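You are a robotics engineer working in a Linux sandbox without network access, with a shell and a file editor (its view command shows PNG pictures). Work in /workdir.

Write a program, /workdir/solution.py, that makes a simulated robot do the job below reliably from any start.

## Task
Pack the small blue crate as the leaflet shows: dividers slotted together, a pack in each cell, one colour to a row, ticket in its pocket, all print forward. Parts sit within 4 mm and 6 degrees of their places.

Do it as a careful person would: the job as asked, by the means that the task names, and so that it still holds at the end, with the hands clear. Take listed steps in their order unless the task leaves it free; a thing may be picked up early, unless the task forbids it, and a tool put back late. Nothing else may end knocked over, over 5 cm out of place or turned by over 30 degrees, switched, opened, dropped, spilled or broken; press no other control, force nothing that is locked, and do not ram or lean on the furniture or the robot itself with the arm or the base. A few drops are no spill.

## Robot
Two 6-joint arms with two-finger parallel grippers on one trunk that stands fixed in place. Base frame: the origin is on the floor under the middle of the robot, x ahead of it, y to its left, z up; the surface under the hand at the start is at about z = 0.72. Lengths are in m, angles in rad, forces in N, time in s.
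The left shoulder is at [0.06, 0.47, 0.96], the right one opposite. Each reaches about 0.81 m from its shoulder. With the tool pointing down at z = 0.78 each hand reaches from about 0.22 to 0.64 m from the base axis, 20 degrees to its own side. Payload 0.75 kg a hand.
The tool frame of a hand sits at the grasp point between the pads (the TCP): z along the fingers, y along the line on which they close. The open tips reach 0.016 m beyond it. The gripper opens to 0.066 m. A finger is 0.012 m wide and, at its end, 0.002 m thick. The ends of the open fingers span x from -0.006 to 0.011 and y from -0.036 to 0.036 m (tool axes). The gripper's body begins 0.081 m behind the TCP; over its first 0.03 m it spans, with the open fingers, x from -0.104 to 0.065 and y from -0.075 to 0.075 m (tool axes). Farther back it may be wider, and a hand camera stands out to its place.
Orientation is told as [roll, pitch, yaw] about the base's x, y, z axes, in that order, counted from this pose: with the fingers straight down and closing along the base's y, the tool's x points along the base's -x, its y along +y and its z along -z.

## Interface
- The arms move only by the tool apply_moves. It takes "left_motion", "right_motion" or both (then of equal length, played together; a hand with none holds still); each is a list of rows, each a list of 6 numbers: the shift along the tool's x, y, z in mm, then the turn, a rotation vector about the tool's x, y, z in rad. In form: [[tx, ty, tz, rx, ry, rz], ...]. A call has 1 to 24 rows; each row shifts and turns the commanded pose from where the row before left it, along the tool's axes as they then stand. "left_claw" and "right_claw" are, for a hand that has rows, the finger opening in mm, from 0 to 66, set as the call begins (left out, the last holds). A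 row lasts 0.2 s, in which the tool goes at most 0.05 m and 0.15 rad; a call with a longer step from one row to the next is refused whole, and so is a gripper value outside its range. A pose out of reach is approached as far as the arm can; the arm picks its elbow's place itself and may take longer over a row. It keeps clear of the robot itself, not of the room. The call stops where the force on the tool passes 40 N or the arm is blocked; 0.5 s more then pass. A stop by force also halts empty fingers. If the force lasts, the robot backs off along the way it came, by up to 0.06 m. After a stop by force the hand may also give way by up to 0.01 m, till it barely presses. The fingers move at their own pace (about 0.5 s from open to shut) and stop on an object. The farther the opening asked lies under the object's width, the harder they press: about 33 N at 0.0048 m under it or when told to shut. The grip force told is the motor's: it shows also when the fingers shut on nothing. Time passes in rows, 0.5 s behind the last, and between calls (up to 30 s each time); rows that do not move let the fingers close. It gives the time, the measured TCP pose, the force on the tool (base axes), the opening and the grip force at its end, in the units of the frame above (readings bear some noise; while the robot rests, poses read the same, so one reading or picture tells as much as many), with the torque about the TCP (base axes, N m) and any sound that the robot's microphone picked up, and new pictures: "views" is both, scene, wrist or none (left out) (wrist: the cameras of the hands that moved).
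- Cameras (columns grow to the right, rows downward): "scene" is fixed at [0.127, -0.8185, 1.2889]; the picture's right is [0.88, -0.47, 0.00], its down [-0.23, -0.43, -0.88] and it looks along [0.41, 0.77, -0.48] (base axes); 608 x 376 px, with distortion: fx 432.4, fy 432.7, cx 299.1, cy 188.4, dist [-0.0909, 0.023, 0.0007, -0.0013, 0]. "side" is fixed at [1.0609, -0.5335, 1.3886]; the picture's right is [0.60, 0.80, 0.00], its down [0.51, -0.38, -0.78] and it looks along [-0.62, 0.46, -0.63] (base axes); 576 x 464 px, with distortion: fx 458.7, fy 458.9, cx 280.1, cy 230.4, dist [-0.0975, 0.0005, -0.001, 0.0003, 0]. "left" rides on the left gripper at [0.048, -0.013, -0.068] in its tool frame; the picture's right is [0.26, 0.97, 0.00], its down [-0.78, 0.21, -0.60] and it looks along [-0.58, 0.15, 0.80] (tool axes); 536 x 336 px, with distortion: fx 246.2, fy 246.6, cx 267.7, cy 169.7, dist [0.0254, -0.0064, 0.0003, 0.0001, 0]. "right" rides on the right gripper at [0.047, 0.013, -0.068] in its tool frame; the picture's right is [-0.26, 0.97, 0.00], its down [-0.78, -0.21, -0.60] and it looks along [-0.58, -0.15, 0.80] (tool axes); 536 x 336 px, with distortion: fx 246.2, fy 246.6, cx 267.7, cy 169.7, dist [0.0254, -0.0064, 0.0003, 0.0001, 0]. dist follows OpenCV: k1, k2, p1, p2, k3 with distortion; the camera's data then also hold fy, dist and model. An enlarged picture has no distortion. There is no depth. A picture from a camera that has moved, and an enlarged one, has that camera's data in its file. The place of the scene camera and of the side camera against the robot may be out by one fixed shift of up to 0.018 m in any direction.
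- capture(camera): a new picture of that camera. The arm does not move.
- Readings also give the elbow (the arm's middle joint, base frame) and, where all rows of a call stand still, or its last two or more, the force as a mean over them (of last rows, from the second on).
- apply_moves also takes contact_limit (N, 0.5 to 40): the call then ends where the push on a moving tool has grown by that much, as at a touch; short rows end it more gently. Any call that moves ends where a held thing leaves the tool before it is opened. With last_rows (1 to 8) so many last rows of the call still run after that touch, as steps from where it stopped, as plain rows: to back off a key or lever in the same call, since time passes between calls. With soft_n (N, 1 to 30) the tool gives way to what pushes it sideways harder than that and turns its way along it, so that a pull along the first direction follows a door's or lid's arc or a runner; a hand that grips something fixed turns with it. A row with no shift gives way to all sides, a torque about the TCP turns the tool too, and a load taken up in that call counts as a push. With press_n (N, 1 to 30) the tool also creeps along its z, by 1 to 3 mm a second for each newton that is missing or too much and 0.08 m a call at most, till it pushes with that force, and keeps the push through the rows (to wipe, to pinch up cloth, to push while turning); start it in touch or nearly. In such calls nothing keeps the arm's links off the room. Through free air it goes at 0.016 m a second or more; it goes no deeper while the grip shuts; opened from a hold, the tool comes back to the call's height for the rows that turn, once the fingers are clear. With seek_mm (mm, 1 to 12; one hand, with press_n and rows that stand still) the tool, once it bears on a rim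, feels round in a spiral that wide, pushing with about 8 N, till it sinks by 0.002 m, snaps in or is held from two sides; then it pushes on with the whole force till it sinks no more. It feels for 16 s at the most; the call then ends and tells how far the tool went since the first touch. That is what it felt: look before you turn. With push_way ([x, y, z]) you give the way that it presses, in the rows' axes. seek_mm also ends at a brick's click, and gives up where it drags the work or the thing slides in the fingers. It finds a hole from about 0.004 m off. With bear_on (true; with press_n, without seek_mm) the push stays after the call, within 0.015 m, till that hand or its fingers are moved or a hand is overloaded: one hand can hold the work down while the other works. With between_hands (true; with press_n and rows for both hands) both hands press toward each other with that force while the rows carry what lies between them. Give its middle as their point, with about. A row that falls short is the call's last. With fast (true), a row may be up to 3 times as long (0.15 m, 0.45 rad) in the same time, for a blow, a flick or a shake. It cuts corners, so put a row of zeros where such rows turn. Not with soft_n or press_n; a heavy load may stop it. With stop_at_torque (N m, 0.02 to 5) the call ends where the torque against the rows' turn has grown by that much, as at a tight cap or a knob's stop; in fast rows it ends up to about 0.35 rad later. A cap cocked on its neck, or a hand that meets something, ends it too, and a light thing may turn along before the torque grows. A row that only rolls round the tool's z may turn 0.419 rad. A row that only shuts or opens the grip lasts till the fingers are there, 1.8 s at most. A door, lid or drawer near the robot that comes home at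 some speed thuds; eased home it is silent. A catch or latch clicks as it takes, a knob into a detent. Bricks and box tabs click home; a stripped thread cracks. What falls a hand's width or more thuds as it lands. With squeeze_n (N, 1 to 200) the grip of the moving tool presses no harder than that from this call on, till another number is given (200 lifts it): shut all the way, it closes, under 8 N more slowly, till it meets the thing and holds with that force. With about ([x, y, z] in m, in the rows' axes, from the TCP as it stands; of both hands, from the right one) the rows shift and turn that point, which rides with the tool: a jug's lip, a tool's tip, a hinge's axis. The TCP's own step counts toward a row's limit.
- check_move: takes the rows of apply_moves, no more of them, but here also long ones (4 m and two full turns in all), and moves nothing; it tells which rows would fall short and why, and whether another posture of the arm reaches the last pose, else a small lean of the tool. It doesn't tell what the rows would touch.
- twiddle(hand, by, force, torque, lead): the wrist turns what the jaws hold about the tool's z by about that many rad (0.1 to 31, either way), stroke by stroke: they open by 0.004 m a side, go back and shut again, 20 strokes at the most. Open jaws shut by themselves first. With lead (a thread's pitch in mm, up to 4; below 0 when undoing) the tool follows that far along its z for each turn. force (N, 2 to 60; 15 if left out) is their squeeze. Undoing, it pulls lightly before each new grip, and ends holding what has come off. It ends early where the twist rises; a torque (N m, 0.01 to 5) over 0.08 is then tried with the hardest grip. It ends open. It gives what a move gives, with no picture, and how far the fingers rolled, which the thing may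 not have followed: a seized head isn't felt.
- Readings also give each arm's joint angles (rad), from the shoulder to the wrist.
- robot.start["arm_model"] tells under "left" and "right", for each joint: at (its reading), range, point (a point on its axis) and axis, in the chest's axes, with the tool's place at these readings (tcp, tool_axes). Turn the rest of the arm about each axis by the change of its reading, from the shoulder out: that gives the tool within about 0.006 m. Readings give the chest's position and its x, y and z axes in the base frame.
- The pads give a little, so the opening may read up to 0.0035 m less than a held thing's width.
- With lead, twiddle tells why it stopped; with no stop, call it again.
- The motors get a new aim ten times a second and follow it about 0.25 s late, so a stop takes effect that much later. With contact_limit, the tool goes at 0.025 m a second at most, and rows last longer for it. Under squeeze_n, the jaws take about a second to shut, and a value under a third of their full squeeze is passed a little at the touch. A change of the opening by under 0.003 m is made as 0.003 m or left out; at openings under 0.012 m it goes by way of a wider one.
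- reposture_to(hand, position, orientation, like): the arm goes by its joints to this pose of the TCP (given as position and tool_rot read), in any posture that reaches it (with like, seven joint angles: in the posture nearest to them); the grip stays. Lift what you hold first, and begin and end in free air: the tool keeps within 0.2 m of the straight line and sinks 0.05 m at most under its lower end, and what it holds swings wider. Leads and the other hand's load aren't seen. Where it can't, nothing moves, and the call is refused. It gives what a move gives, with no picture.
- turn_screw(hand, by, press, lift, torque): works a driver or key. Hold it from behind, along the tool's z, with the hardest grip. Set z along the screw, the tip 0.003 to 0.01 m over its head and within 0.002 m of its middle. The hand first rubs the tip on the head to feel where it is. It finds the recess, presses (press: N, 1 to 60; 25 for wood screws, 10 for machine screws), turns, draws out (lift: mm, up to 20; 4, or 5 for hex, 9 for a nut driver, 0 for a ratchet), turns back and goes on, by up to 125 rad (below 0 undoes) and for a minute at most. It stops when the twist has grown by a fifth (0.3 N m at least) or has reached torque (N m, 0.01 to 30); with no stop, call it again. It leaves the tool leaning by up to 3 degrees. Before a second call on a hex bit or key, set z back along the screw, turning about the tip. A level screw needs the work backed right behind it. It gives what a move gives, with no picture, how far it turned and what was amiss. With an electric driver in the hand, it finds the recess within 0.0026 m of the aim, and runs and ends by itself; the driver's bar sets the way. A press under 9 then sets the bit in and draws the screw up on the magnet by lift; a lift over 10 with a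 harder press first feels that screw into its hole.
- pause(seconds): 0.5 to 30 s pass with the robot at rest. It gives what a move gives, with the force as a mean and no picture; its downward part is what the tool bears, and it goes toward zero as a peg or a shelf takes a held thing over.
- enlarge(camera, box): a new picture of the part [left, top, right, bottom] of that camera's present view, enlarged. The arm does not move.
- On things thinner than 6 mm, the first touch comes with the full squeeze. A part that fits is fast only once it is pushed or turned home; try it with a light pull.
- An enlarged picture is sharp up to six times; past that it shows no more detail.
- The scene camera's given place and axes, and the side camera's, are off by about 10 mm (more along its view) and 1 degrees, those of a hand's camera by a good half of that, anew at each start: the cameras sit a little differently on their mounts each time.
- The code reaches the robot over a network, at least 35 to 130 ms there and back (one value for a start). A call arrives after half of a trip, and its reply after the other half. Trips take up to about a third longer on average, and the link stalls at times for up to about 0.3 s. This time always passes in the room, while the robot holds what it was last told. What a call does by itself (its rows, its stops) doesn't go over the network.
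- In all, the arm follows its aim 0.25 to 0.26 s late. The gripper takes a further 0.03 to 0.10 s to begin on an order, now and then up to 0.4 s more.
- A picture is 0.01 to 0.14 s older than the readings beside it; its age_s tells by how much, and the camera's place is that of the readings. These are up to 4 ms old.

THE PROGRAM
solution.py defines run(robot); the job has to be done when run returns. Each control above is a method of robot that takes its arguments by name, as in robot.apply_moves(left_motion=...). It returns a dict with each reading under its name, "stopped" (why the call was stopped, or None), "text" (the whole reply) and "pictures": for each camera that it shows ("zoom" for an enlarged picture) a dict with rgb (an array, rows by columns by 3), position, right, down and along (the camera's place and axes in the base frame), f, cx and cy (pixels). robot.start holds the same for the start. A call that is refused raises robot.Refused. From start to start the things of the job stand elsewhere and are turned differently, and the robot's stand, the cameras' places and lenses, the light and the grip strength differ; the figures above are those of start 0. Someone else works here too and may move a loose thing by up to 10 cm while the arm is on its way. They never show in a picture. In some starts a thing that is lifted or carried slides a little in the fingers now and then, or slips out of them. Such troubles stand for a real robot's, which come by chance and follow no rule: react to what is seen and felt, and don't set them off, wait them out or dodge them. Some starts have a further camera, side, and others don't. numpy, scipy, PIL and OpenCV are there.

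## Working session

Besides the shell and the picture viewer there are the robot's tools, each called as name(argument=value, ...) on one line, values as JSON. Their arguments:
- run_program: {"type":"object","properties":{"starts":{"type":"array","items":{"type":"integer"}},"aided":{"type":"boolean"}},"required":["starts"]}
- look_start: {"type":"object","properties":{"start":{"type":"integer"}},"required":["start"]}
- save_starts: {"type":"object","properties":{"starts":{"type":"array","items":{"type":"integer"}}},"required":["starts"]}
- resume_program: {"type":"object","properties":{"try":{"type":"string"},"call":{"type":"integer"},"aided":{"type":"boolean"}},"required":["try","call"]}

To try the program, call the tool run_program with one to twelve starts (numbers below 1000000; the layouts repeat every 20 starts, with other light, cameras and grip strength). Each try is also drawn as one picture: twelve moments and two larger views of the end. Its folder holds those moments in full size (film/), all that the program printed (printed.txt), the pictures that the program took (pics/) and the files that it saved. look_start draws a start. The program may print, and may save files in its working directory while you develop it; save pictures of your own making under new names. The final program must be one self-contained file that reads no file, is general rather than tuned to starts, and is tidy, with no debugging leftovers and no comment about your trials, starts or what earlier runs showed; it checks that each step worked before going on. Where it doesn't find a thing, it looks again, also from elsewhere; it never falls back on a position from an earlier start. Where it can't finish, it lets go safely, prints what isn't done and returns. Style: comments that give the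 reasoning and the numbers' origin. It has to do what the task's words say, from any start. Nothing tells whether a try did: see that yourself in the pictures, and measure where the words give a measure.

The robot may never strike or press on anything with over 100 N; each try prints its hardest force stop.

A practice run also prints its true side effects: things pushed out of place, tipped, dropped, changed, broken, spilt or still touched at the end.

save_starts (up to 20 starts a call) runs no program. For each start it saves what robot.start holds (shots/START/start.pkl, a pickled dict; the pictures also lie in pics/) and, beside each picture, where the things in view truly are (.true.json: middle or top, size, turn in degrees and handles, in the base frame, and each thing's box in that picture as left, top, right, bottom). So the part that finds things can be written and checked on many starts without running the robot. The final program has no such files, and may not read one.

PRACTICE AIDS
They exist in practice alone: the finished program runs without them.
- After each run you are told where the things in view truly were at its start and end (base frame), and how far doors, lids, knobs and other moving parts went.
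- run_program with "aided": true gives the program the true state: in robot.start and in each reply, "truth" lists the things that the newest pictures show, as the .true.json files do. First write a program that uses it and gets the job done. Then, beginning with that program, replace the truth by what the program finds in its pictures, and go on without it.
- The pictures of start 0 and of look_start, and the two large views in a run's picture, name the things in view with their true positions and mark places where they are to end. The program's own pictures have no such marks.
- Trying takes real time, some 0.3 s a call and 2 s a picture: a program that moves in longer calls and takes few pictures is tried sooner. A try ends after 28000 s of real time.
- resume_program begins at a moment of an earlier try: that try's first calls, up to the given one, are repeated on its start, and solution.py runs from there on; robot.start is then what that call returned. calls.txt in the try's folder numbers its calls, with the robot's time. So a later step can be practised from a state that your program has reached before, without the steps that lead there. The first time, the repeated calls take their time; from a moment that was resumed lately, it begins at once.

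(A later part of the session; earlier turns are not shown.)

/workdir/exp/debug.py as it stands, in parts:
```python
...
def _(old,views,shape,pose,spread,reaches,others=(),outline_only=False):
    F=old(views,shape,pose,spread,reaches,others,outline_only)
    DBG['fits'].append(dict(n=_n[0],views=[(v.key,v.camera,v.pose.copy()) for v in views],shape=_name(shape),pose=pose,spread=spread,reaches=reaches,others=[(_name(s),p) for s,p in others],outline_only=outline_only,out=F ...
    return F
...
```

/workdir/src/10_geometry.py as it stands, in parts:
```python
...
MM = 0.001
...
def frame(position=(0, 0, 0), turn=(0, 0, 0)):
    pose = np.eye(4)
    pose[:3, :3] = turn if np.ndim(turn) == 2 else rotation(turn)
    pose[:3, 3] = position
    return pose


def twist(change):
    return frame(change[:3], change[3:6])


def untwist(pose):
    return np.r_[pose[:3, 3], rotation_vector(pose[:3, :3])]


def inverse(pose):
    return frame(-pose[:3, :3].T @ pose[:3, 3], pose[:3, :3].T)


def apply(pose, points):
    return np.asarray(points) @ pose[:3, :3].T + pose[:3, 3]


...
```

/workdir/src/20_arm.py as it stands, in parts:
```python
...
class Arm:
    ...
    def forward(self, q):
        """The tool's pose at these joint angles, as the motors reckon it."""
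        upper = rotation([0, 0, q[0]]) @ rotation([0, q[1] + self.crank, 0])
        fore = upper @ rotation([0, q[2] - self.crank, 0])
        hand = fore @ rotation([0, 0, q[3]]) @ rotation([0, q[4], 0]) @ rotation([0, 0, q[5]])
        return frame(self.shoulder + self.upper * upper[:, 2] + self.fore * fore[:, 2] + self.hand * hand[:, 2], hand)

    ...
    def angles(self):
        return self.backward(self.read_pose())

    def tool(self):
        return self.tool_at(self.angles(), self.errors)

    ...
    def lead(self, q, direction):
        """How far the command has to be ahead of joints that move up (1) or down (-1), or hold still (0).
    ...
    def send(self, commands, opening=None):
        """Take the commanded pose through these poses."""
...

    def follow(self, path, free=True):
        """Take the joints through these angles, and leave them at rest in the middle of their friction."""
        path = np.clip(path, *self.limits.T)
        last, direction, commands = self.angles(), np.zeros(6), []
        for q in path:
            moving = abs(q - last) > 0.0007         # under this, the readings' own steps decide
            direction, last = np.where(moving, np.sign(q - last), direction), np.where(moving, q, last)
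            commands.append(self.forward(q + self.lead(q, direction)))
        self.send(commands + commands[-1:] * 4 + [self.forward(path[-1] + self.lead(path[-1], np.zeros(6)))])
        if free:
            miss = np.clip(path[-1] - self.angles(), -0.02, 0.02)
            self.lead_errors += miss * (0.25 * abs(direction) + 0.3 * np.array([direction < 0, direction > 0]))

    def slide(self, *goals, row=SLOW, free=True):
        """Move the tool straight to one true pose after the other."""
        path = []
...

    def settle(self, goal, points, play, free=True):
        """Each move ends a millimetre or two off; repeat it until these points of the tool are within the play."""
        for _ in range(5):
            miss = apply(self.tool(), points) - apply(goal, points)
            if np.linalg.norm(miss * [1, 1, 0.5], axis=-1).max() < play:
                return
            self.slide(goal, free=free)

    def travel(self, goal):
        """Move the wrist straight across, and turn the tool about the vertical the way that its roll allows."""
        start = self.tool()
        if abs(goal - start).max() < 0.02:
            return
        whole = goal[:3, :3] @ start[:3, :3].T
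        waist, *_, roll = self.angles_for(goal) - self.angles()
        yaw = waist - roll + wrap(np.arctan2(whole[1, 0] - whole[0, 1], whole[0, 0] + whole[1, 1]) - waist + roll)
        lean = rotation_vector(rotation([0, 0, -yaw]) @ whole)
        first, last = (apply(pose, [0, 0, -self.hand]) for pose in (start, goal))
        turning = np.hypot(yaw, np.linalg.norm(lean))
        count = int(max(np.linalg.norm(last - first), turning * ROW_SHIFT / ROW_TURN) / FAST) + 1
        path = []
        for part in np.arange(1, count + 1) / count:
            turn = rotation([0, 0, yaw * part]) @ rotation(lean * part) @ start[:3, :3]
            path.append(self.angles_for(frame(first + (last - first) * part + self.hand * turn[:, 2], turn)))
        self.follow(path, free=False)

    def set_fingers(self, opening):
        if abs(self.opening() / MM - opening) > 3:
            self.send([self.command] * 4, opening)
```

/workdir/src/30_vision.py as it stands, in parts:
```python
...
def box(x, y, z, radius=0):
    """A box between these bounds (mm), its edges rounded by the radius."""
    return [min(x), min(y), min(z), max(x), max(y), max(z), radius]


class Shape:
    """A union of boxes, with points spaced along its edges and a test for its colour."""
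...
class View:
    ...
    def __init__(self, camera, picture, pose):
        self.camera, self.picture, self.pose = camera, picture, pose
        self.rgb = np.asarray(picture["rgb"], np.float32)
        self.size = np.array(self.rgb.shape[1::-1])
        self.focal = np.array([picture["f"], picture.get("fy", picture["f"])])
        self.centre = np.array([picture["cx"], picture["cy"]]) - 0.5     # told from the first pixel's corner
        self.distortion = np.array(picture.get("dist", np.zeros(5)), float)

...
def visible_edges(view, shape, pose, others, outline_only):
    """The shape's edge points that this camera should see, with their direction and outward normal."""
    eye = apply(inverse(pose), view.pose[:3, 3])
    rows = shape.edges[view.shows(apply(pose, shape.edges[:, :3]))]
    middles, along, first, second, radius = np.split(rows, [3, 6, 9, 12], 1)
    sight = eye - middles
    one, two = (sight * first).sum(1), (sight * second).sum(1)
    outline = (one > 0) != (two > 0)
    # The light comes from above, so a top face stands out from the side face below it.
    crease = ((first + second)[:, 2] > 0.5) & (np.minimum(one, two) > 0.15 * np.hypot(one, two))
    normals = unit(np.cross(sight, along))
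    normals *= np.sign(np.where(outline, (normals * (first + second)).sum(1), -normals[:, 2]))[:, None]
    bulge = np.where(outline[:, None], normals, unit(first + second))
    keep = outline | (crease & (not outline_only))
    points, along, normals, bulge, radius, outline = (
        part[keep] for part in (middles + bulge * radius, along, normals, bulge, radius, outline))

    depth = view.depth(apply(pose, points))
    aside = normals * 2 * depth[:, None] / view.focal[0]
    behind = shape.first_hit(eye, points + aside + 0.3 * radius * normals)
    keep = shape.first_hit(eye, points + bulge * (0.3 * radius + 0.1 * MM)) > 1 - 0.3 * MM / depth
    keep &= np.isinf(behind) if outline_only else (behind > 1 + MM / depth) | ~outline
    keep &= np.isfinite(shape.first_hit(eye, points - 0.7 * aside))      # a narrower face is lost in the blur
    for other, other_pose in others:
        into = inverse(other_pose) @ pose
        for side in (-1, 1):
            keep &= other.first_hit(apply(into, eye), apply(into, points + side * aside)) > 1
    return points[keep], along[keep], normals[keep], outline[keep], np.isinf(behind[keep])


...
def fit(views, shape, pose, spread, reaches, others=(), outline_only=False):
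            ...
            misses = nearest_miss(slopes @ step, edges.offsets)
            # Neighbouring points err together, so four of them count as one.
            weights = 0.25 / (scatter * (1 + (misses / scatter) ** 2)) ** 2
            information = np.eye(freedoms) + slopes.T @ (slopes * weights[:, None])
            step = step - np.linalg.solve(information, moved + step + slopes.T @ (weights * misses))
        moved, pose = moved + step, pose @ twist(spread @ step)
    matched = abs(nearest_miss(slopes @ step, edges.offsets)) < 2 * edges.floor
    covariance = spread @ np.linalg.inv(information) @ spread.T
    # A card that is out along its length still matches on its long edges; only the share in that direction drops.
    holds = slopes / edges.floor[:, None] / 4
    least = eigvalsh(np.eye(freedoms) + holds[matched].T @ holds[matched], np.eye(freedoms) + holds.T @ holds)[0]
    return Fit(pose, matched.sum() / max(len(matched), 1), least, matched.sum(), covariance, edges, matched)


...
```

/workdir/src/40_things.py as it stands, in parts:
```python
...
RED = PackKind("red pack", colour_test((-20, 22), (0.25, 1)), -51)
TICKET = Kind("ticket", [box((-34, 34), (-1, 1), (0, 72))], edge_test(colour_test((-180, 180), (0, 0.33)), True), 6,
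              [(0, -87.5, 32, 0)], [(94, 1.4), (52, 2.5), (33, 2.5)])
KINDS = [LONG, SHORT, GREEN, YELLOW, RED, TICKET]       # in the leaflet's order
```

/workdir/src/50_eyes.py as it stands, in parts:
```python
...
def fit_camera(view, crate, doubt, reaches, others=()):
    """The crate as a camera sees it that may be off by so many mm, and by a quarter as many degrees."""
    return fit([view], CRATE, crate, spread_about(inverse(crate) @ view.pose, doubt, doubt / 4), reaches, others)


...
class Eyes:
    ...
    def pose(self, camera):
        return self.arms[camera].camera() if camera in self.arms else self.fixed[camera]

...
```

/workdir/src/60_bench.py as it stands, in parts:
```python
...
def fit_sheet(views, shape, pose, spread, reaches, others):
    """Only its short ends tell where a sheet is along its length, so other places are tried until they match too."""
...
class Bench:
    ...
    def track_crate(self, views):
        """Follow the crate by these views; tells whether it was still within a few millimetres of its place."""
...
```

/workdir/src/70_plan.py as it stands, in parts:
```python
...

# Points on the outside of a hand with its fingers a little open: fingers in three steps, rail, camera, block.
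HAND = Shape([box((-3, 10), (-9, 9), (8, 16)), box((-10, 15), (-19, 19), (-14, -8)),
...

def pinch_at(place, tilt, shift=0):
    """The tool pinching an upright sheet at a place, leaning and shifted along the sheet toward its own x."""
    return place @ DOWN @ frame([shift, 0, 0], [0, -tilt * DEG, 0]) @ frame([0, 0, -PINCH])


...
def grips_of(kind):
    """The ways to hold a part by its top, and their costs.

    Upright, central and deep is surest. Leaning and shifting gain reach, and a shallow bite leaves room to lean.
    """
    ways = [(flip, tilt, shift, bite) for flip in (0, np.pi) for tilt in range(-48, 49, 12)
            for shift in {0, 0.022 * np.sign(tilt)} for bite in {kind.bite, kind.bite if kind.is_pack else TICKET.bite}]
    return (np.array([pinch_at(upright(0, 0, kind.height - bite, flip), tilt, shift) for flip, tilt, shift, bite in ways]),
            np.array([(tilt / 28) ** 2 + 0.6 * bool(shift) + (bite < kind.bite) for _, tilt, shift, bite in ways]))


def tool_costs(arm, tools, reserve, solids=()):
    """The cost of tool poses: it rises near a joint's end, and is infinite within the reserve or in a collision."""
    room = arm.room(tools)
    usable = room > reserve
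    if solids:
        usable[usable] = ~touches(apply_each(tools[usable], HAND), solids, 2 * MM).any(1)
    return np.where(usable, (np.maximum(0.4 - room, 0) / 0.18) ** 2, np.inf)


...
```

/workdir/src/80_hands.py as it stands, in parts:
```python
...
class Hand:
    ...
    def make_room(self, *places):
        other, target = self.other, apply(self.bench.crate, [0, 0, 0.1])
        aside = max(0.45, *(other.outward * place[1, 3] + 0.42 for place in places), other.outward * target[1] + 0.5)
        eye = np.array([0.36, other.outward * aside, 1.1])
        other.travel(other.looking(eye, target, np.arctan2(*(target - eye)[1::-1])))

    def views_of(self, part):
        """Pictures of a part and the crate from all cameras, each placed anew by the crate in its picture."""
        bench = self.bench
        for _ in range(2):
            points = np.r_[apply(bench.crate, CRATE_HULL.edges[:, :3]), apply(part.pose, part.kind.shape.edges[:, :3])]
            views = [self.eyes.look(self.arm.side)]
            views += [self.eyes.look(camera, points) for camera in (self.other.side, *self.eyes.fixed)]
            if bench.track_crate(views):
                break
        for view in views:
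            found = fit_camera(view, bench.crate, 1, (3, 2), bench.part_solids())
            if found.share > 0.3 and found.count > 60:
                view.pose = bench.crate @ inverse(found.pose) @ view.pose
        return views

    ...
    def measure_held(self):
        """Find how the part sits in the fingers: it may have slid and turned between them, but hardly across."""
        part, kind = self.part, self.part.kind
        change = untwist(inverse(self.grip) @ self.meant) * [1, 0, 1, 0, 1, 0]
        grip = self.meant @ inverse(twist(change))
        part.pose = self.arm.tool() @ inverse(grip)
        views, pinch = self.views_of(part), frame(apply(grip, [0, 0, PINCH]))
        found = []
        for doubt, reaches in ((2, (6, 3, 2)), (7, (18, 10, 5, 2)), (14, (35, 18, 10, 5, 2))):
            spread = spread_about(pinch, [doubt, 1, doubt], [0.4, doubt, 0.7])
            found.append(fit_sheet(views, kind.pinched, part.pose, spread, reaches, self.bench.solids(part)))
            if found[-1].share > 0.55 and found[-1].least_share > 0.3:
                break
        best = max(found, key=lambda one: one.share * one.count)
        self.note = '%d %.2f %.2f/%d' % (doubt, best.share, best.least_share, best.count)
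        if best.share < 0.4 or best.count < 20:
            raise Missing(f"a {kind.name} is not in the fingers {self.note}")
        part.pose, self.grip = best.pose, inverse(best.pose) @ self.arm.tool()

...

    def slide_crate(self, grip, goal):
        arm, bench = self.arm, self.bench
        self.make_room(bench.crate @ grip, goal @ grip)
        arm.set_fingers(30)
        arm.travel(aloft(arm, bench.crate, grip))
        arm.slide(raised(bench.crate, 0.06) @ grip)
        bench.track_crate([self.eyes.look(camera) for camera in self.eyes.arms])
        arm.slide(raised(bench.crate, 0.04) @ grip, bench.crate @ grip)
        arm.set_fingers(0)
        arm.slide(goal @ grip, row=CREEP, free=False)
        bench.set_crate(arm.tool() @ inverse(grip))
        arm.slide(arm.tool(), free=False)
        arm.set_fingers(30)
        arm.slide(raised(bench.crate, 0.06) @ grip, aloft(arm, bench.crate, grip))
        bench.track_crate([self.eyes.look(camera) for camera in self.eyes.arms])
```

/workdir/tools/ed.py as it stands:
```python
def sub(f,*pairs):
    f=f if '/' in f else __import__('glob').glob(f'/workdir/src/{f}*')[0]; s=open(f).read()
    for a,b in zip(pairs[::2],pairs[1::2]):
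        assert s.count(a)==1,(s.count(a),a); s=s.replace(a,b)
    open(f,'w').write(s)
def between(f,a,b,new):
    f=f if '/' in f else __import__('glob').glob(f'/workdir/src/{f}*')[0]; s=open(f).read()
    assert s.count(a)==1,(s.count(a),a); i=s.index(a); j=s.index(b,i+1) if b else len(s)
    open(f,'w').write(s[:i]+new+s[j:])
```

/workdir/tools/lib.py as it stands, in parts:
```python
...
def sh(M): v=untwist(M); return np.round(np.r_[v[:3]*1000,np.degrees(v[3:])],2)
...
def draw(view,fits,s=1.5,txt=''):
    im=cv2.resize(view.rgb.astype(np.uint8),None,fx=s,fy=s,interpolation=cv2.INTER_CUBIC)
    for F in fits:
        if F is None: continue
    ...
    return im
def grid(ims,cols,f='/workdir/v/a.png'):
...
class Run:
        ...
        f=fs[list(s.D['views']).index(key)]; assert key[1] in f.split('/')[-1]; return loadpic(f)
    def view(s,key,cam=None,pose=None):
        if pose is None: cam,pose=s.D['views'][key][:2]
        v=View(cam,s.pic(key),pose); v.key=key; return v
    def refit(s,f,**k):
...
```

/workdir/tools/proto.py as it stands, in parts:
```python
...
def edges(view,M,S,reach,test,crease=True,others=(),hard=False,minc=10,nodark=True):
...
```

```bash
cd /workdir/tools && python - <<'E'
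from ed import *
between('20','    def follow','    def slide','''    def follow(self, path, free=True):
        """Take the joints through these angles, and leave them at rest in the middle of their friction."""
        last, direction, commands = self.angles(), np.zeros(6), []
        path = np.clip(np.unwrap([last, *path], axis=0)[1:], *self.limits.T)
        for q in path:
            moving = abs(q - last) > 0.0007         # under this, the readings' own steps decide
            direction, last = np.where(moving, np.sign(q - last), direction), np.where(moving, q, last)
            commands.append(self.forward(q + self.lead(q, direction)))
        self.send(commands + commands[-1:] * 4 + [self.forward(path[-1] + self.lead(path[-1], np.zeros(6)))])
        # With the elbow nearly straight, a millimetre of reach makes a large angle, which says nothing of friction.
        if free and path[-1, 2] > self.crank + 0.7:
            miss = np.clip(path[-1] - self.angles(), -0.01, 0.01)
            self.lead_errors += miss * (0.05 * abs(direction) + 0.1 * np.array([direction < 0, direction > 0]))

''')
between('20','    def settle','    def travel','''    def settle(self, goal, points, play):
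        """A move ends a millimetre or two off, so correct it until these points of the tool are within the play."""
        trim, most = np.zeros(6), np.repeat([2.5 * MM, 0.01], 3)
        for _ in range(6):
            miss = apply(self.tool(), points) - apply(goal, points)
            if np.linalg.norm(miss * [1, 1, 0.5], axis=-1).max() < play:
                return
            # About half of a miss comes again in the next move.
            trim = np.clip(0.7 * trim + 0.4 * untwist(inverse(self.tool()) @ goal), -most, most)
            self.slide(goal @ twist(trim), free=False)

''')
sub('20','self.follow(path, free=False)','self.follow(path)')
sub('30','''        self.camera, self.picture, self.pose = camera, picture, pose
''','''        self.camera, self.picture, self.pose = camera, picture, pose
        self.screens = []       # the (shape, pose) of what stood in the way just then
''','for other, other_pose in others:','for other, other_pose in [*others, *view.screens]:')
sub('40','''True), 6,
              [(0, -87.5, 32, 0)], [(94, 1.4), (52, 2.5), (33, 2.5)])''','''True), 14,
              [(0, -88, 40, 0)], [(94, 1.4), (53, 2.5), (42, 2)])''')
open('../src/40_things.py','a').write('''
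# A hand with its fingers a little open, in the tool's axes: the fingers in three steps, rail, camera, drive, wrist.
HAND = Shape([box((-3, 10), (-9, 9), (-8, 16)), box((-10, 15), (-19, 19), (-36, -8)),
              box((-22, 24), (-30, 30), (-78, -36)), box((-20, 24), (-76, 76), (-100, -78)),
              box((46, 68), (-26, 26), (-100, -68)), box((-114, -20), (-23, 23), (-125, -96)),
              box((-35, 46), (-35, 35), (-230, -100))], spacing=12)
''')
between('70','# Points on the outside of a hand','def pinch_at','''HAND_POINTS = HAND.edges[HAND.edges[:, 2] > -0.126, :3]


''')
sub('70','tools[usable], HAND)','tools[usable], HAND_POINTS)','kind.bite if kind.is_pack else TICKET.bite','kind.bite if kind.is_pack else 0.01')
sub('80','''        other, target = self.other, apply(self.bench.crate, [0, 0, 0.1])
''','''        other, target = self.other, apply(self.bench.crate, [0, 0, 0.18])
''','''[1::-1])))
''','''[1::-1])))
        other.set_fingers(66)
''','''            if bench.track_crate(views):''','''            for view in views[1:]:
                view.screens = [(HAND, self.arm.tool())]
            if bench.track_crate(views):''','''        best = max(found, key=lambda one: one.share * one.count)
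''','''        best = found[np.argmax([one.share * one.count * 0.87 ** number for number, one in enumerate(found)])]
''')
sub('30','''    # A card that is out along''','''    # A view that shows next to nothing of what the others show is blocked, and doesn't count.
    shares = {view: matched[edges.view == view].mean() for view in set(edges.view)}
    counted = np.array([shares[view] >= 0.25 * max(shares.values()) for view in edges.view], bool)
    matched &= counted
    # A card that is out along''','holds = slopes / edges.floor[:, None] / 4','holds = slopes * (counted / edges.floor)[:, None] / 4','max(len(matched), 1)','max(counted.sum(), 1)')
sub('../exp/debug.py',"views=[(v.key,v.camera,v.pose.copy()) for v in views]","views=[(v.key,v.camera,v.pose.copy(),[p for s,p in v.screens]) for v in views]")
sub('./lib.py','def view(s,key,cam=None,pose=None):','def view(s,key,cam=None,pose=None,screens=()):','v.key=key; return v','v.key=key; v.screens=[(HAND,p) for p in screens]; return v')
E
cd ..; cat > tools/w6.py <<'E'
from lib import *
R=Run(sys.argv[1]); ims=[]
for n in map(int,sys.argv[2].split(',')):
    fs=[f for f in R.fits if f['n']==n and '.' in f['shape']]; f=fs[0]
    views=[R.view(*v) for v in f['views']]; tool=R.D['views'][views[0].key][2][views[0].camera]
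    for v in views[1:]: v.screens=[(HAND,tool)]
    print(n,[(g['views'][0][1],round(g['share'],2),g['count']) for g in R.fits if g['n']==n and g['shape']=='CRATE'],[sh(inverse(f['pose'])@v.pose@inverse(R.D['views'][v.key][1])@f['pose'])[:3].round(1) for v in views])
    for g in fs:
        if g['reaches']!=(7,4,2):
            F=fit_sheet(views,eval(g['shape']),g['pose'],g['spread'],g['reaches'],[(eval(n),p) for n,p in g['others']]); print('   %.2f %.2f %d'%(F.share,F.least_share,F.count),sh(inverse(tool)@F.pose@frame([0,0,.12]))[:3],sh(inverse(f['pose'])@F.pose)[3:])
E
python tools/w6.py 013_start100 322,332,340,350,430 | sed 's/np.float64//g;s/np.int64//g;s/array//g'; python tools/w6.py 013_start107 480 | tail -3
```

```text
322 [('right', (0.68), (2049)), ('right', (0.03), (10)), ('left', (0.65), (544)), ('scene', (0.77), (710)), ('side', (0.83), (787))] [([-0.,  0.,  0.]), ([-0.7,  0.3,  0.4]), ([ 0.2, -0.1,  0.3]), ([-0. , -0.1,  0.1])]
   0.71 0.18 147 [18.76 -1.34 30.77] [ 0.45 -0.71  0.47]
332 [('right', (0.66), (1959)), ('right', (0.33), (143)), ('left', (0.65), (484)), ('scene', (0.78), (681)), ('side', (0.85), (753))] [([ 2.7, -0.4, -1.1]), ([-0. , -0.3,  0.4]), ([-0.2,  0. ,  0. ]), ([-0.2,  0. ,  0. ])]
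   0.69 0.06 125 [15.38 -1.3  25.05] [0.   1.91 0.16]
   0.71 0.31 127 [15.8  -1.25 25.6 ] [0.01 2.48 0.37]
340 [('right', (0.66), (1940)), ('right', (0.09), (44)), ('left', (0.66), (480)), ('scene', (0.77), (675)), ('side', (0.84), (753))] [([-0.,  0.,  0.]), ([ 0.1, -0.2,  0.5]), ([-0.1,  0. ,  0.1]), ([-0.2,  0. ,  0. ])]
   0.66 0.18 123 [18.82 -1.72 32.12] [ 0.51 -1.82  0.43]
   0.64 0.04 125 [10.5  -1.61 22.83] [ 0.28 -2.46  0.4 ]
   0.66 0.04 118 [10.48 -1.49 22.07] [ 0.32 -3.26  0.56]
350 [('right', (0.67), (2034)), ('right', (0.24), (111)), ('left', (0.67), (505)), ('scene', (0.78), (671)), ('side', (0.86), (817))] [([-0.,  0., -0.]), ([-0.2, -0.3, -0.2]), ([-0. ,  0.1,  0. ]), ([-0.2,  0. ,  0.2])]
   0.67 0.28 122 [17.69 -1.15 26.25] [ 0.38 -0.16  0.37]
   0.66 0.05 121 [11.57 -1.06 19.28] [ 0.31 -0.57  0.36]
   0.63 0.20 121 [22.93 -1.13 31.92] [ 0.56 -0.57  0.49]
430 [('right', (0.66), (1959)), ('right', (0.16), (81)), ('left', (0.68), (494)), ('scene', (0.77), (680)), ('side', (0.83), (734))] [([-0.,  0.,  0.]), ([-0.4,  0.2,  0.2]), ([ 0. , -0.1,  0.1]), ([ 0.1, -0. ,  0. ])]
   0.59 0.23 125 [18.62 -1.77 32.98] [ 0.55 -2.24  0.33]
   0.64 0.21 121 [18.56 -1.76 32.82] [ 0.52 -2.68  0.36]
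   0.63 0.20 120 [18.56 -1.76 32.82] [ 0.54 -2.67  0.37]
   0.76 0.66 64 [-0.68 -0.09  8.  ] [ 0.09  0.   -0.05]
   0.77 0.65 64 [-0.7  -0.09  7.99] [ 0.11  0.02 -0.03]
   0.76 0.65 63 [-0.7  -0.09  7.99] [ 0.11  0.01 -0.05]
```

```bash
cd /workdir; cat > tools/w7.py <<'E'
from lib import *
ims=[]
for nm in sys.argv[1:]:
  R=Run(nm); S=[]
  for i,f in enumerate(R.fits):
    if f['shape']=='CRATE' and len(f['views'])>2:
        g=R.fits[i+1]; S.append(g['share'])
        if g['share']<.45 and (nm[-3:]!='100' or f['n']<360):
            v=R.view(*g['views'][0]); oth=[(eval(n),p) for n,p in g['others']]
            F=fit_camera(v,g['pose'],3,(12,6,3,2),oth); tool=R.D['views'][v.key][2][v.camera]
            print(nm,f['n'],v.camera,'%.2f/%d -> %.2f/%d'%(g['share'],g['count'],F.share,F.count),sh(inverse(tool)@g['pose']@inverse(F.pose)@tool).round(1)); ims.append(draw(v,[F],.9,str(f['n'])))
  print(np.percentile(S,[10,50,90]))
grid(ims[:9],3)
E
python tools/w7.py 013_start100 013_start102 013_start108
```

```text
013_start100 276 right 0.42/86 -> 0.44/89 [ 0.5  0.2 -0.4  0.  -0.  -0.1]
013_start100 322 right 0.03/10 -> 0.08/26 [-1.4 -0.4 -1.1  0.2 -0.4 -0. ]
013_start100 332 right 0.33/143 -> 0.33/144 [-2.1 -0.6 -0.9 -0.1 -0.4  0.1]
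013_start100 340 right 0.09/44 -> 0.35/180 [-3.2 -1.3 -1.   0.  -0.4  0.1]
013_start100 350 right 0.24/111 -> 0.45/215 [-2.7 -1.  -2.1 -0.1 -0.4  0. ]
[0.16 0.56 0.73]
013_start102 261 left 0.00/0 -> 0.00/0 [ 0.  0. -0.  0. -0.  0.]
013_start102 271 left 0.00/0 -> 0.00/0 [ 0.  0.  0. -0.  0.  0.]
013_start102 391 left 0.08/5 -> 0.08/4 [ 0.5  0.8 -0.  -0.1  0.1 -0.2]
013_start102 682 right 0.33/25 -> 0.55/41 [-0.2  1.1  0.6  0.1 -0.   0.1]
013_start102 687 right 0.28/8 -> 0.42/11 [ 0.   0.7  0.2 -0.  -0.   0. ]
013_start102 697 right 0.20/8 -> 0.31/11 [ 0.7  1.1 -0.2 -0.2  0.1 -0.2]
013_start102 717 right 0.36/15 -> 0.37/15 [-0.   0.7  0.3  0.  -0.   0. ]
013_start102 725 right 0.27/16 -> 0.39/25 [-0.  -2.5 -0.1 -0.  -0.  -0. ]
[0.49 0.7  0.85]
013_start108 493 right 0.38/203 -> 0.38/203 [ 0.4  0.1 -0.2 -0.  -0.   0. ]
013_start108 534 left 0.40/16 -> 0.41/16 [ 0.4  0.   0.4  0.   0.1 -0.1]
013_start108 780 right 0.29/21 -> 0.33/24 [ 0.6 -0.1  0.   0.1  0.1  0.1]
013_start108 785 right 0.25/6 -> 0.30/7 [ 0.4 -0.2  0.   0.   0.1  0. ]
013_start108 795 right 0.23/8 -> 0.26/9 [ 0.4 -0.2  0.   0.   0.1  0. ]
013_start108 804 right 0.35/9 -> 0.29/7 [ 0.3 -0.1 -0.   0.   0.  -0. ]
013_start108 814 right 0.26/7 -> 0.25/7 [ 0.4 -0.4 -0.1  0.1  0.   0. ]
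013_start108 823 right 0.30/7 -> 0.35/8 [ 0.7 -0.1  0.2 -0.   0.1 -0. ]
013_start108 830 right 0.26/6 -> 0.25/6 [0.8 0.  0.1 0.  0.1 0. ]
013_start108 835 right 0.28/8 -> 0.35/11 [ 0.6 -0.2  0.   0.   0.1 -0. ]
013_start108 845 right 0.25/6 -> 0.31/8 [ 0.8 -0.1  0.2  0.   0.1 -0. ]
013_start108 855 right 0.30/8 -> 0.27/7 [ 0.6 -0.1  0.1  0.   0.1  0. ]
013_start108 865 right 0.18/6 -> 0.19/7 [ 0.4 -0.3  0.1  0.   0.   0. ]
013_start108 875 right 0.33/8 -> 0.29/7 [ 0.4 -0.4  0.2 -0.   0.  -0. ]
[0.32 0.71 0.8 ]
```

View /workdir/v/a.png

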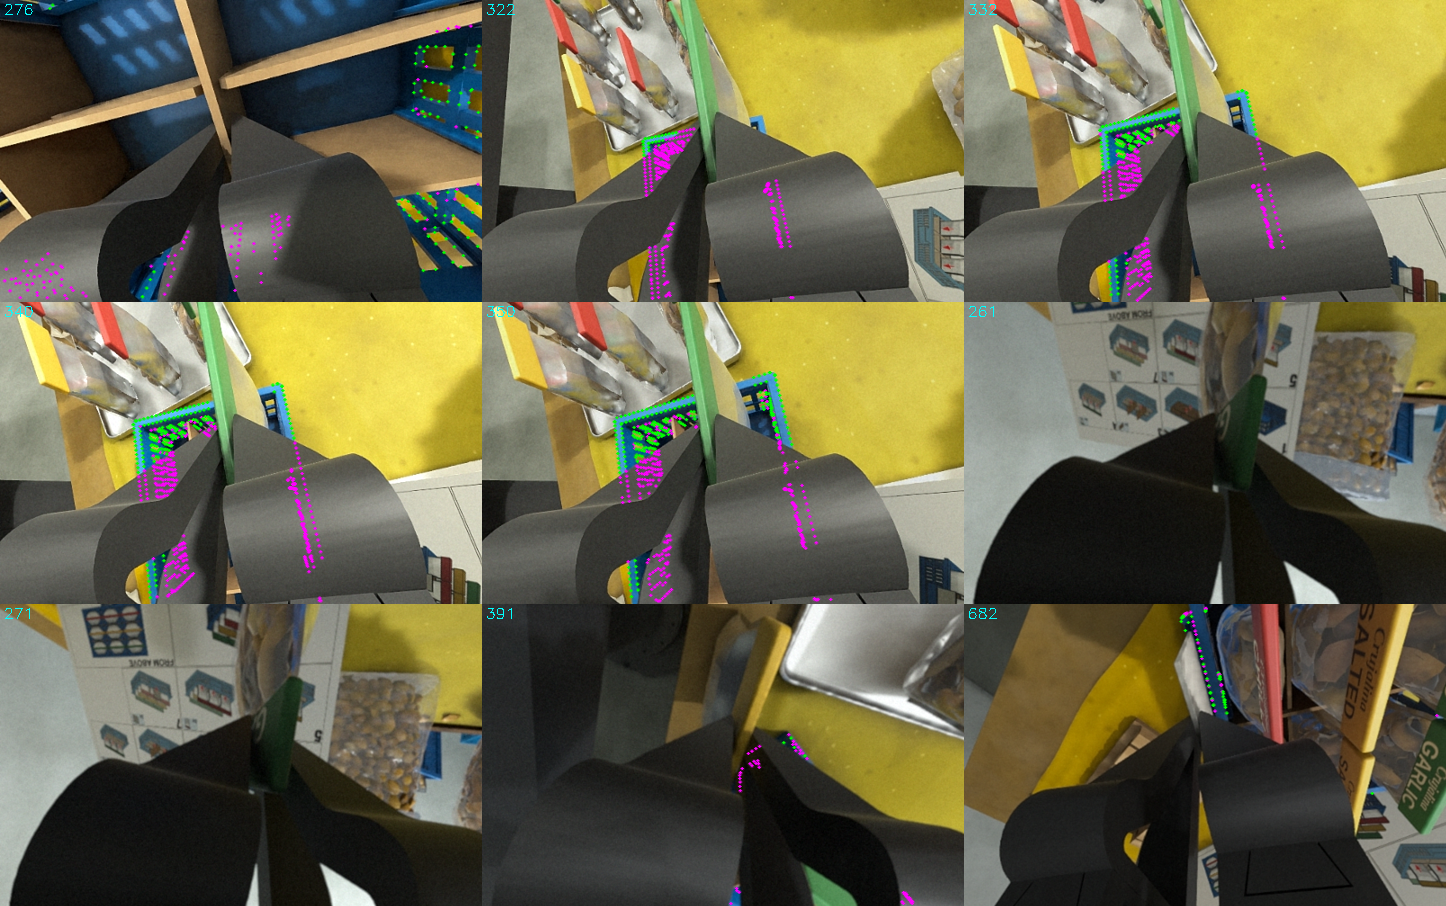

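```bash
cd /workdir; ls; wc -l src/*.py exp/*.py; cat mk.sh; cat src/10_geometry.py src/20_arm.py
```

```text
__pycache__
exp
mk.sh
pics
runs
shots
solution.py
src
start0
tools
v
   85 src/10_geometry.py
  230 src/20_arm.py
  296 src/30_vision.py
  118 src/40_things.py
  181 src/50_eyes.py
  181 src/60_bench.py
  171 src/70_plan.py
  135 src/80_hands.py
   46 src/90_job.py
   74 exp/base.py
   42 exp/debug.py
   26 exp/e1.py
   29 exp/e2.py
   35 exp/e3.py
    9 exp/e4.py
   17 exp/e5.py
   34 exp/e6.py
   12 exp/e7.py
   15 exp/e8.py
   28 exp/main.py
 1764 total
cd /workdir; cat src/*.py exp/debug.py exp/main.py > solution.py; python -m pyflakes solution.py 2>/dev/null | grep -v redefinition; python -m py_compile solution.py
import collections
import copy
import functools
import itertools

import cv2
import numpy as np
from scipy.linalg import eigvalsh
from scipy.optimize import least_squares

MM = 0.001
DEG = np.pi / 180


# ---------------------------------------------------------------------------
# Poses: 4 x 4 matrices; a small change of pose is [shift, rotation vector]
# ---------------------------------------------------------------------------

def rotation(vector):
    return cv2.Rodrigues(np.asarray(vector, float).reshape(3, 1))[0]


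def rotation_vector(matrix):
    axis = np.array([matrix[2, 1] - matrix[1, 2], matrix[0, 2] - matrix[2, 0], matrix[1, 0] - matrix[0, 1]]) / 2
    sine, cosine = np.linalg.norm(axis), (np.trace(matrix) - 1) / 2
    if cosine < -0.9:
        return cv2.Rodrigues(np.ascontiguousarray(matrix))[0].ravel()
    return axis if sine < 1e-12 else axis * np.arctan2(sine, cosine) / sine


def frame(position=(0, 0, 0), turn=(0, 0, 0)):
    pose = np.eye(4)
    pose[:3, :3] = turn if np.ndim(turn) == 2 else rotation(turn)
    pose[:3, 3] = position
    return pose


def twist(change):
    return frame(change[:3], change[3:6])


def untwist(pose):
    return np.r_[pose[:3, 3], rotation_vector(pose[:3, :3])]


def inverse(pose):
    return frame(-pose[:3, :3].T @ pose[:3, 3], pose[:3, :3].T)


def apply(pose, points):
    return np.asarray(points) @ pose[:3, :3].T + pose[:3, 3]


def apply_each(poses, points):
    return points @ np.swapaxes(poses[..., :3, :3], -1, -2) + poses[..., None, :3, 3]


def unit(vectors):
    return vectors / (np.linalg.norm(vectors, axis=-1, keepdims=True) + 1e-12)


def yaw_of(pose):
    return np.arctan2(pose[1, 0], pose[0, 0])


def wrap(angle):
    return (angle + np.pi) % (2 * np.pi) - np.pi


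def upright(x, y, z, yaw):
    return frame([x, y, z], [0, 0, yaw])


HALF_TURN = np.diag([-1.0, -1, 1, 1])
CORNERS = np.array(list(itertools.product((-1, 1), repeat=3)))


def facing_like(pose, other):
    """Of a pose and its half turn, the one that is nearer to another."""
    return pose if pose[:3, 0] @ other[:3, 0] > 0 else pose @ HALF_TURN


def raised(pose, height):
    return frame([0, 0, height]) @ pose


# ---------------------------------------------------------------------------
# Arms
# ---------------------------------------------------------------------------

DOWN = np.diag([-1.0, 1, -1, 1])    # the tool's axes with the fingers straight down
JOINTS = [0, 1, 3, 4, 5, 6]         # the third entry of the robot's joint lists is no joint
ROWS_PER_CALL, ROW_SHIFT, ROW_TURN = 24, 0.049, 0.148       # just inside the robot's limits
FAST, SLOW, CREEP = 40 * MM, 12 * MM, 3 * MM                # length of a row

# How far an arm may differ from its readings (one standard deviation): the joints' zeros (rad), their give under
# the hand's weight (rad for a metre of lever), the camera's seat on the hand and the arm's on the trunk (m, rad).
ARM_DOUBT = np.array([[0.04] * 6, [0.08] * 6, [0.006] * 3 + [0.008] * 3, [0.002] * 3 + [0.004] * 3])


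class Trouble(Exception):
    """A step did not work."""


class Stopped(Trouble):
    """The robot cut a move short."""


class Link:
    """The robot and its newest readings."""

    def __init__(self, robot):
        self.robot, self.readings = robot, dict(robot.start)

    def call(self, name, **arguments):
        reply = getattr(self.robot, name)(**arguments)
        self.readings.update(reply)
        return reply


def told_pose(picture):
    left, _, right = np.linalg.svd(np.column_stack([picture["right"], picture["down"], picture["along"]]))
    return frame(picture["position"], left @ right)


class Arm:
    """One arm: its kinematics, its calibration, and moves that allow for the friction of its joints.

    Angles are those of a right arm; the left one counts its waist and its two rolls the other way round.
    """

    def __init__(self, link, side):
        start = link.robot.start
        model = start["arm_model"][side]
        points, axes = np.array(model["point"]), np.array(model["axis"])
        upper = points[3] - points[1]
        self.link, self.side = link, side
        self.shoulder = points[1] + start["chest position"]
        self.outward = np.sign(self.shoulder[1])
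        self.upper, self.fore = np.linalg.norm(upper), np.linalg.norm(points[5] - points[3])
        self.hand = np.linalg.norm(model["tcp"] - points[5])
        self.crank = np.arctan2(np.cross([0, 0, 1], upper) @ axes[1], upper[2]) - model["at"][1]
        signs = np.where([1, 0, 0, 1, 0, 1], -self.outward, 1)
        self.limits = np.sort(np.array(model["range"])[JOINTS] * signs[:, None]) + [0.05, -0.05]
        # A nearly straight elbow or wrist can't be steered, and a forearm rolled on its back would swing round.
        self.limits[2, 0], self.limits[3], self.limits[4, 0] = self.crank + 0.26, (-1.5, 1.5), 0.25
        self.mount = inverse(self.read_pose()) @ told_pose(start["pictures"][side])
        # The hands are sent straight down at the start; what is read beyond that is sag.
        self.command = frame(start[side + "_position"], np.round(self.read_pose()[:3, :3]))
        self.errors = np.zeros_like(ARM_DOUBT)
        self.lead_errors = np.zeros((2, 6))

    def forward(self, q):
        """The tool's pose at these joint angles, as the motors reckon it."""
        upper = rotation([0, 0, q[0]]) @ rotation([0, q[1] + self.crank, 0])
        fore = upper @ rotation([0, q[2] - self.crank, 0])
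        hand = fore @ rotation([0, 0, q[3]]) @ rotation([0, q[4], 0]) @ rotation([0, 0, q[5]])
        return frame(self.shoulder + self.upper * upper[:, 2] + self.fore * fore[:, 2] + self.hand * hand[:, 2], hand)

    def backward(self, poses):
        """The joint angles for one such pose or an array of them; the arm is straight where they are too far."""
        reach = poses[..., :3, 3] - self.hand * poses[..., :3, 2] - self.shoulder
        span = np.clip(np.linalg.norm(reach, axis=-1), 0.05, self.upper + self.fore - 1e-6)
        heading, slope = np.arctan2(reach[..., 1], reach[..., 0]), np.arccos(unit(reach)[..., 2])
        upper = slope - np.arccos((self.upper ** 2 + span ** 2 - self.fore ** 2) / (2 * self.upper * span))
        fore = slope + np.arccos((self.fore ** 2 + span ** 2 - self.upper ** 2) / (2 * self.fore * span))
        x, y, z = (poses[..., row, :3] for row in range(3))
        cos, sin = np.cos(heading)[..., None], np.sin(heading)[..., None]
        x, y = cos * x + sin * y, cos * y - sin * x
        cos, sin = np.cos(fore)[..., None], np.sin(fore)[..., None]
        x, z = cos * x - sin * z, cos * z + sin * x
        return np.stack([heading, upper - self.crank, fore - upper + self.crank, np.arctan2(y[..., 2], x[..., 2]),
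                         np.arccos(np.clip(z[..., 2], -1, 1)), np.arctan2(z[..., 1], -z[..., 0])], -1)

    def levers(self, q):
        """The lever of the hand's weight about each joint; the weight acts about 0.08 m beyond the wrist."""
        fore = q[1] + q[2]
        ahead = 0.08 * (np.sin(fore) * np.cos(q[4]) + np.cos(fore) * np.sin(q[4]) * np.cos(q[3]))
        elbow = self.fore * np.sin(fore) + ahead
        return np.array([0, self.upper * np.sin(q[1] + self.crank) + elbow, elbow,
                         -0.08 * np.sin(fore) * np.sin(q[4]) * np.sin(q[3]),
                         0.08 * (np.cos(fore) * np.sin(q[4]) + np.sin(fore) * np.cos(q[4]) * np.cos(q[3])), 0])

    def seat(self, errors):
        return frame(self.shoulder) @ twist(errors[3]) @ frame(-self.shoulder)

    def tool_at(self, q, errors):
        return self.seat(errors) @ self.forward(q + errors[0] + errors[1] * self.levers(q))

    def camera_at(self, q, errors):
        return self.tool_at(q, errors) @ self.mount @ twist(errors[2])

    def angles_for(self, pose):
        """The readings at which the tool truly has this pose."""
        q = self.backward(inverse(self.seat(self.errors)) @ pose) - self.errors[0]
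        return q - self.errors[1] * self.levers(q - self.errors[1] * self.levers(q))

    def room(self, poses):
        """How far (rad) the joint nearest to its end is from it at these true poses."""
        stretched = self.levers([0, 0.6, 0.8, 0, 1.7, 0])
        q = self.backward(inverse(self.seat(self.errors)) @ poses) - self.errors[0] - self.errors[1] * stretched
        # The last roll needs the least room, as no correction asks much of it.
        return (np.minimum(q - self.limits[:, 0], self.limits[:, 1] - q) * [1, 1, 1, 1, 1, 2.5]).min(-1)

    def read_pose(self):
        roll, pitch, yaw = self.link.readings[self.side + "_tool_rot"]
        turn = rotation([0, 0, yaw]) @ rotation([0, pitch, 0]) @ rotation([roll, 0, 0])
        return frame(self.link.readings[self.side + "_position"], turn) @ DOWN

    def angles(self):
        return self.backward(self.read_pose())

    def tool(self):
        return self.tool_at(self.angles(), self.errors)

    def camera(self):
        return self.camera_at(self.angles(), self.errors)

    def opening(self):
        return self.link.readings[self.side + "_grip_width"]

    def looking(self, eye, target, yaw):
        """The tool's pose, near this yaw, with the camera at the eye and the target in view above the fingers."""
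        ray = rotation([0, 0, yaw]) @ DOWN[:3, :3] @ self.mount[:3, :3] @ unit(np.array([0, -0.24, 1]))
        sight = unit(target - eye)
        turn = rotation(unit(np.cross(ray, sight)) * np.arccos(np.clip(ray @ sight, -1, 1)))
        turn = turn @ rotation([0, 0, yaw]) @ DOWN[:3, :3]
        return frame(eye - turn @ self.mount[:3, 3], turn)

    def lead(self, q, direction):
        """How far the command has to be ahead of joints that move up (1) or down (-1), or hold still (0).

        The figures come from stepping each joint to and fro; the shoulder's grow with the arm's lever.
        What they miss is learnt from every move.
        """
        lever = self.levers(q)[1]
        sag = np.array([0, -0.045 * (lever - 0.3), 0, 0, -0.008, 0])
        friction = np.array([0.003, 0.009 + 0.025 * lever, 0.006, 0.003, 0.005, 0.003])
        up = (1 + direction) / 2
        return sag + friction * direction + (1 - up) * self.lead_errors[0] + up * self.lead_errors[1]

    def send(self, commands, opening=None):
        """Take the commanded pose through these poses."""
        rows = []
        for goal in commands:
            change = untwist(inverse(self.command) @ goal)
            count = int(max(np.linalg.norm(change[:3]) / ROW_SHIFT, np.linalg.norm(change[3:]) / ROW_TURN)) + 1
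            for to_go in range(count, 0, -1):
                change = untwist(inverse(self.command) @ goal) / to_go
                rows.append([*map(float, change[:3] / MM), *map(float, change[3:])])
                self.command = self.command @ twist(change)
        fingers = {} if opening is None else {self.side + "_claw": opening}
        for first in range(0, len(rows), ROWS_PER_CALL):
            motion = {self.side + "_motion": rows[first:first + ROWS_PER_CALL]}
            reply = self.link.call("apply_moves", **motion, **fingers)
            if reply["stopped"] or "out of reach" in reply["text"]:
                self.command = self.read_pose()
                raise Stopped(f"the {self.side} arm was stopped: {reply['stopped'] or 'out of reach'}")

    def follow(self, path, free=True):
        """Take the joints through these angles, and leave them at rest in the middle of their friction."""
        last, direction, commands = self.angles(), np.zeros(6), []
        path = np.clip(np.unwrap([last, *path], axis=0)[1:], *self.limits.T)
        for q in path:
            moving = abs(q - last) > 0.0007         # under this, the readings' own steps decide
            direction, last = np.where(moving, np.sign(q - last), direction), np.where(moving, q, last)
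            commands.append(self.forward(q + self.lead(q, direction)))
        self.send(commands + commands[-1:] * 4 + [self.forward(path[-1] + self.lead(path[-1], np.zeros(6)))])
        # With the elbow nearly straight, a millimetre of reach makes a large angle, which says nothing of friction.
        if free and path[-1, 2] > self.crank + 0.7:
            miss = np.clip(path[-1] - self.angles(), -0.01, 0.01)
            self.lead_errors += miss * (0.05 * abs(direction) + 0.1 * np.array([direction < 0, direction > 0]))

    def slide(self, *goals, row=SLOW, free=True):
        """Move the tool straight to one true pose after the other."""
        path = []
        for start, goal in zip([self.tool(), *goals], goals):
            change = untwist(inverse(start) @ goal)
            count = int(max(np.linalg.norm(change[:3]), np.linalg.norm(change[3:]) * ROW_SHIFT / ROW_TURN) / row) + 1
            path += [self.angles_for(start @ twist(change * k / count)) for k in range(1, count + 1)]
        self.follow(path, free)

    def settle(self, goal, points, play):
        """A move ends a millimetre or two off, so correct it until these points of the tool are within the play."""
        trim, most = np.zeros(6), np.repeat([2.5 * MM, 0.01], 3)
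        for _ in range(6):
            miss = apply(self.tool(), points) - apply(goal, points)
            if np.linalg.norm(miss * [1, 1, 0.5], axis=-1).max() < play:
                return
            # About half of a miss comes again in the next move.
            trim = np.clip(0.7 * trim + 0.4 * untwist(inverse(self.tool()) @ goal), -most, most)
            self.slide(goal @ twist(trim), free=False)

    def travel(self, goal):
        """Move the wrist straight across, and turn the tool about the vertical the way that its roll allows."""
        start = self.tool()
        if abs(goal - start).max() < 0.02:
            return
        whole = goal[:3, :3] @ start[:3, :3].T
        waist, *_, roll = self.angles_for(goal) - self.angles()
        yaw = waist - roll + wrap(np.arctan2(whole[1, 0] - whole[0, 1], whole[0, 0] + whole[1, 1]) - waist + roll)
        lean = rotation_vector(rotation([0, 0, -yaw]) @ whole)
        first, last = (apply(pose, [0, 0, -self.hand]) for pose in (start, goal))
        turning = np.hypot(yaw, np.linalg.norm(lean))
        count = int(max(np.linalg.norm(last - first), turning * ROW_SHIFT / ROW_TURN) / FAST) + 1
        path = []
        for part in np.arange(1, count + 1) / count:
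            turn = rotation([0, 0, yaw * part]) @ rotation(lean * part) @ start[:3, :3]
            path.append(self.angles_for(frame(first + (last - first) * part + self.hand * turn[:, 2], turn)))
        self.follow(path)

    def set_fingers(self, opening):
        if abs(self.opening() / MM - opening) > 3:
            self.send([self.command] * 4, opening)
```

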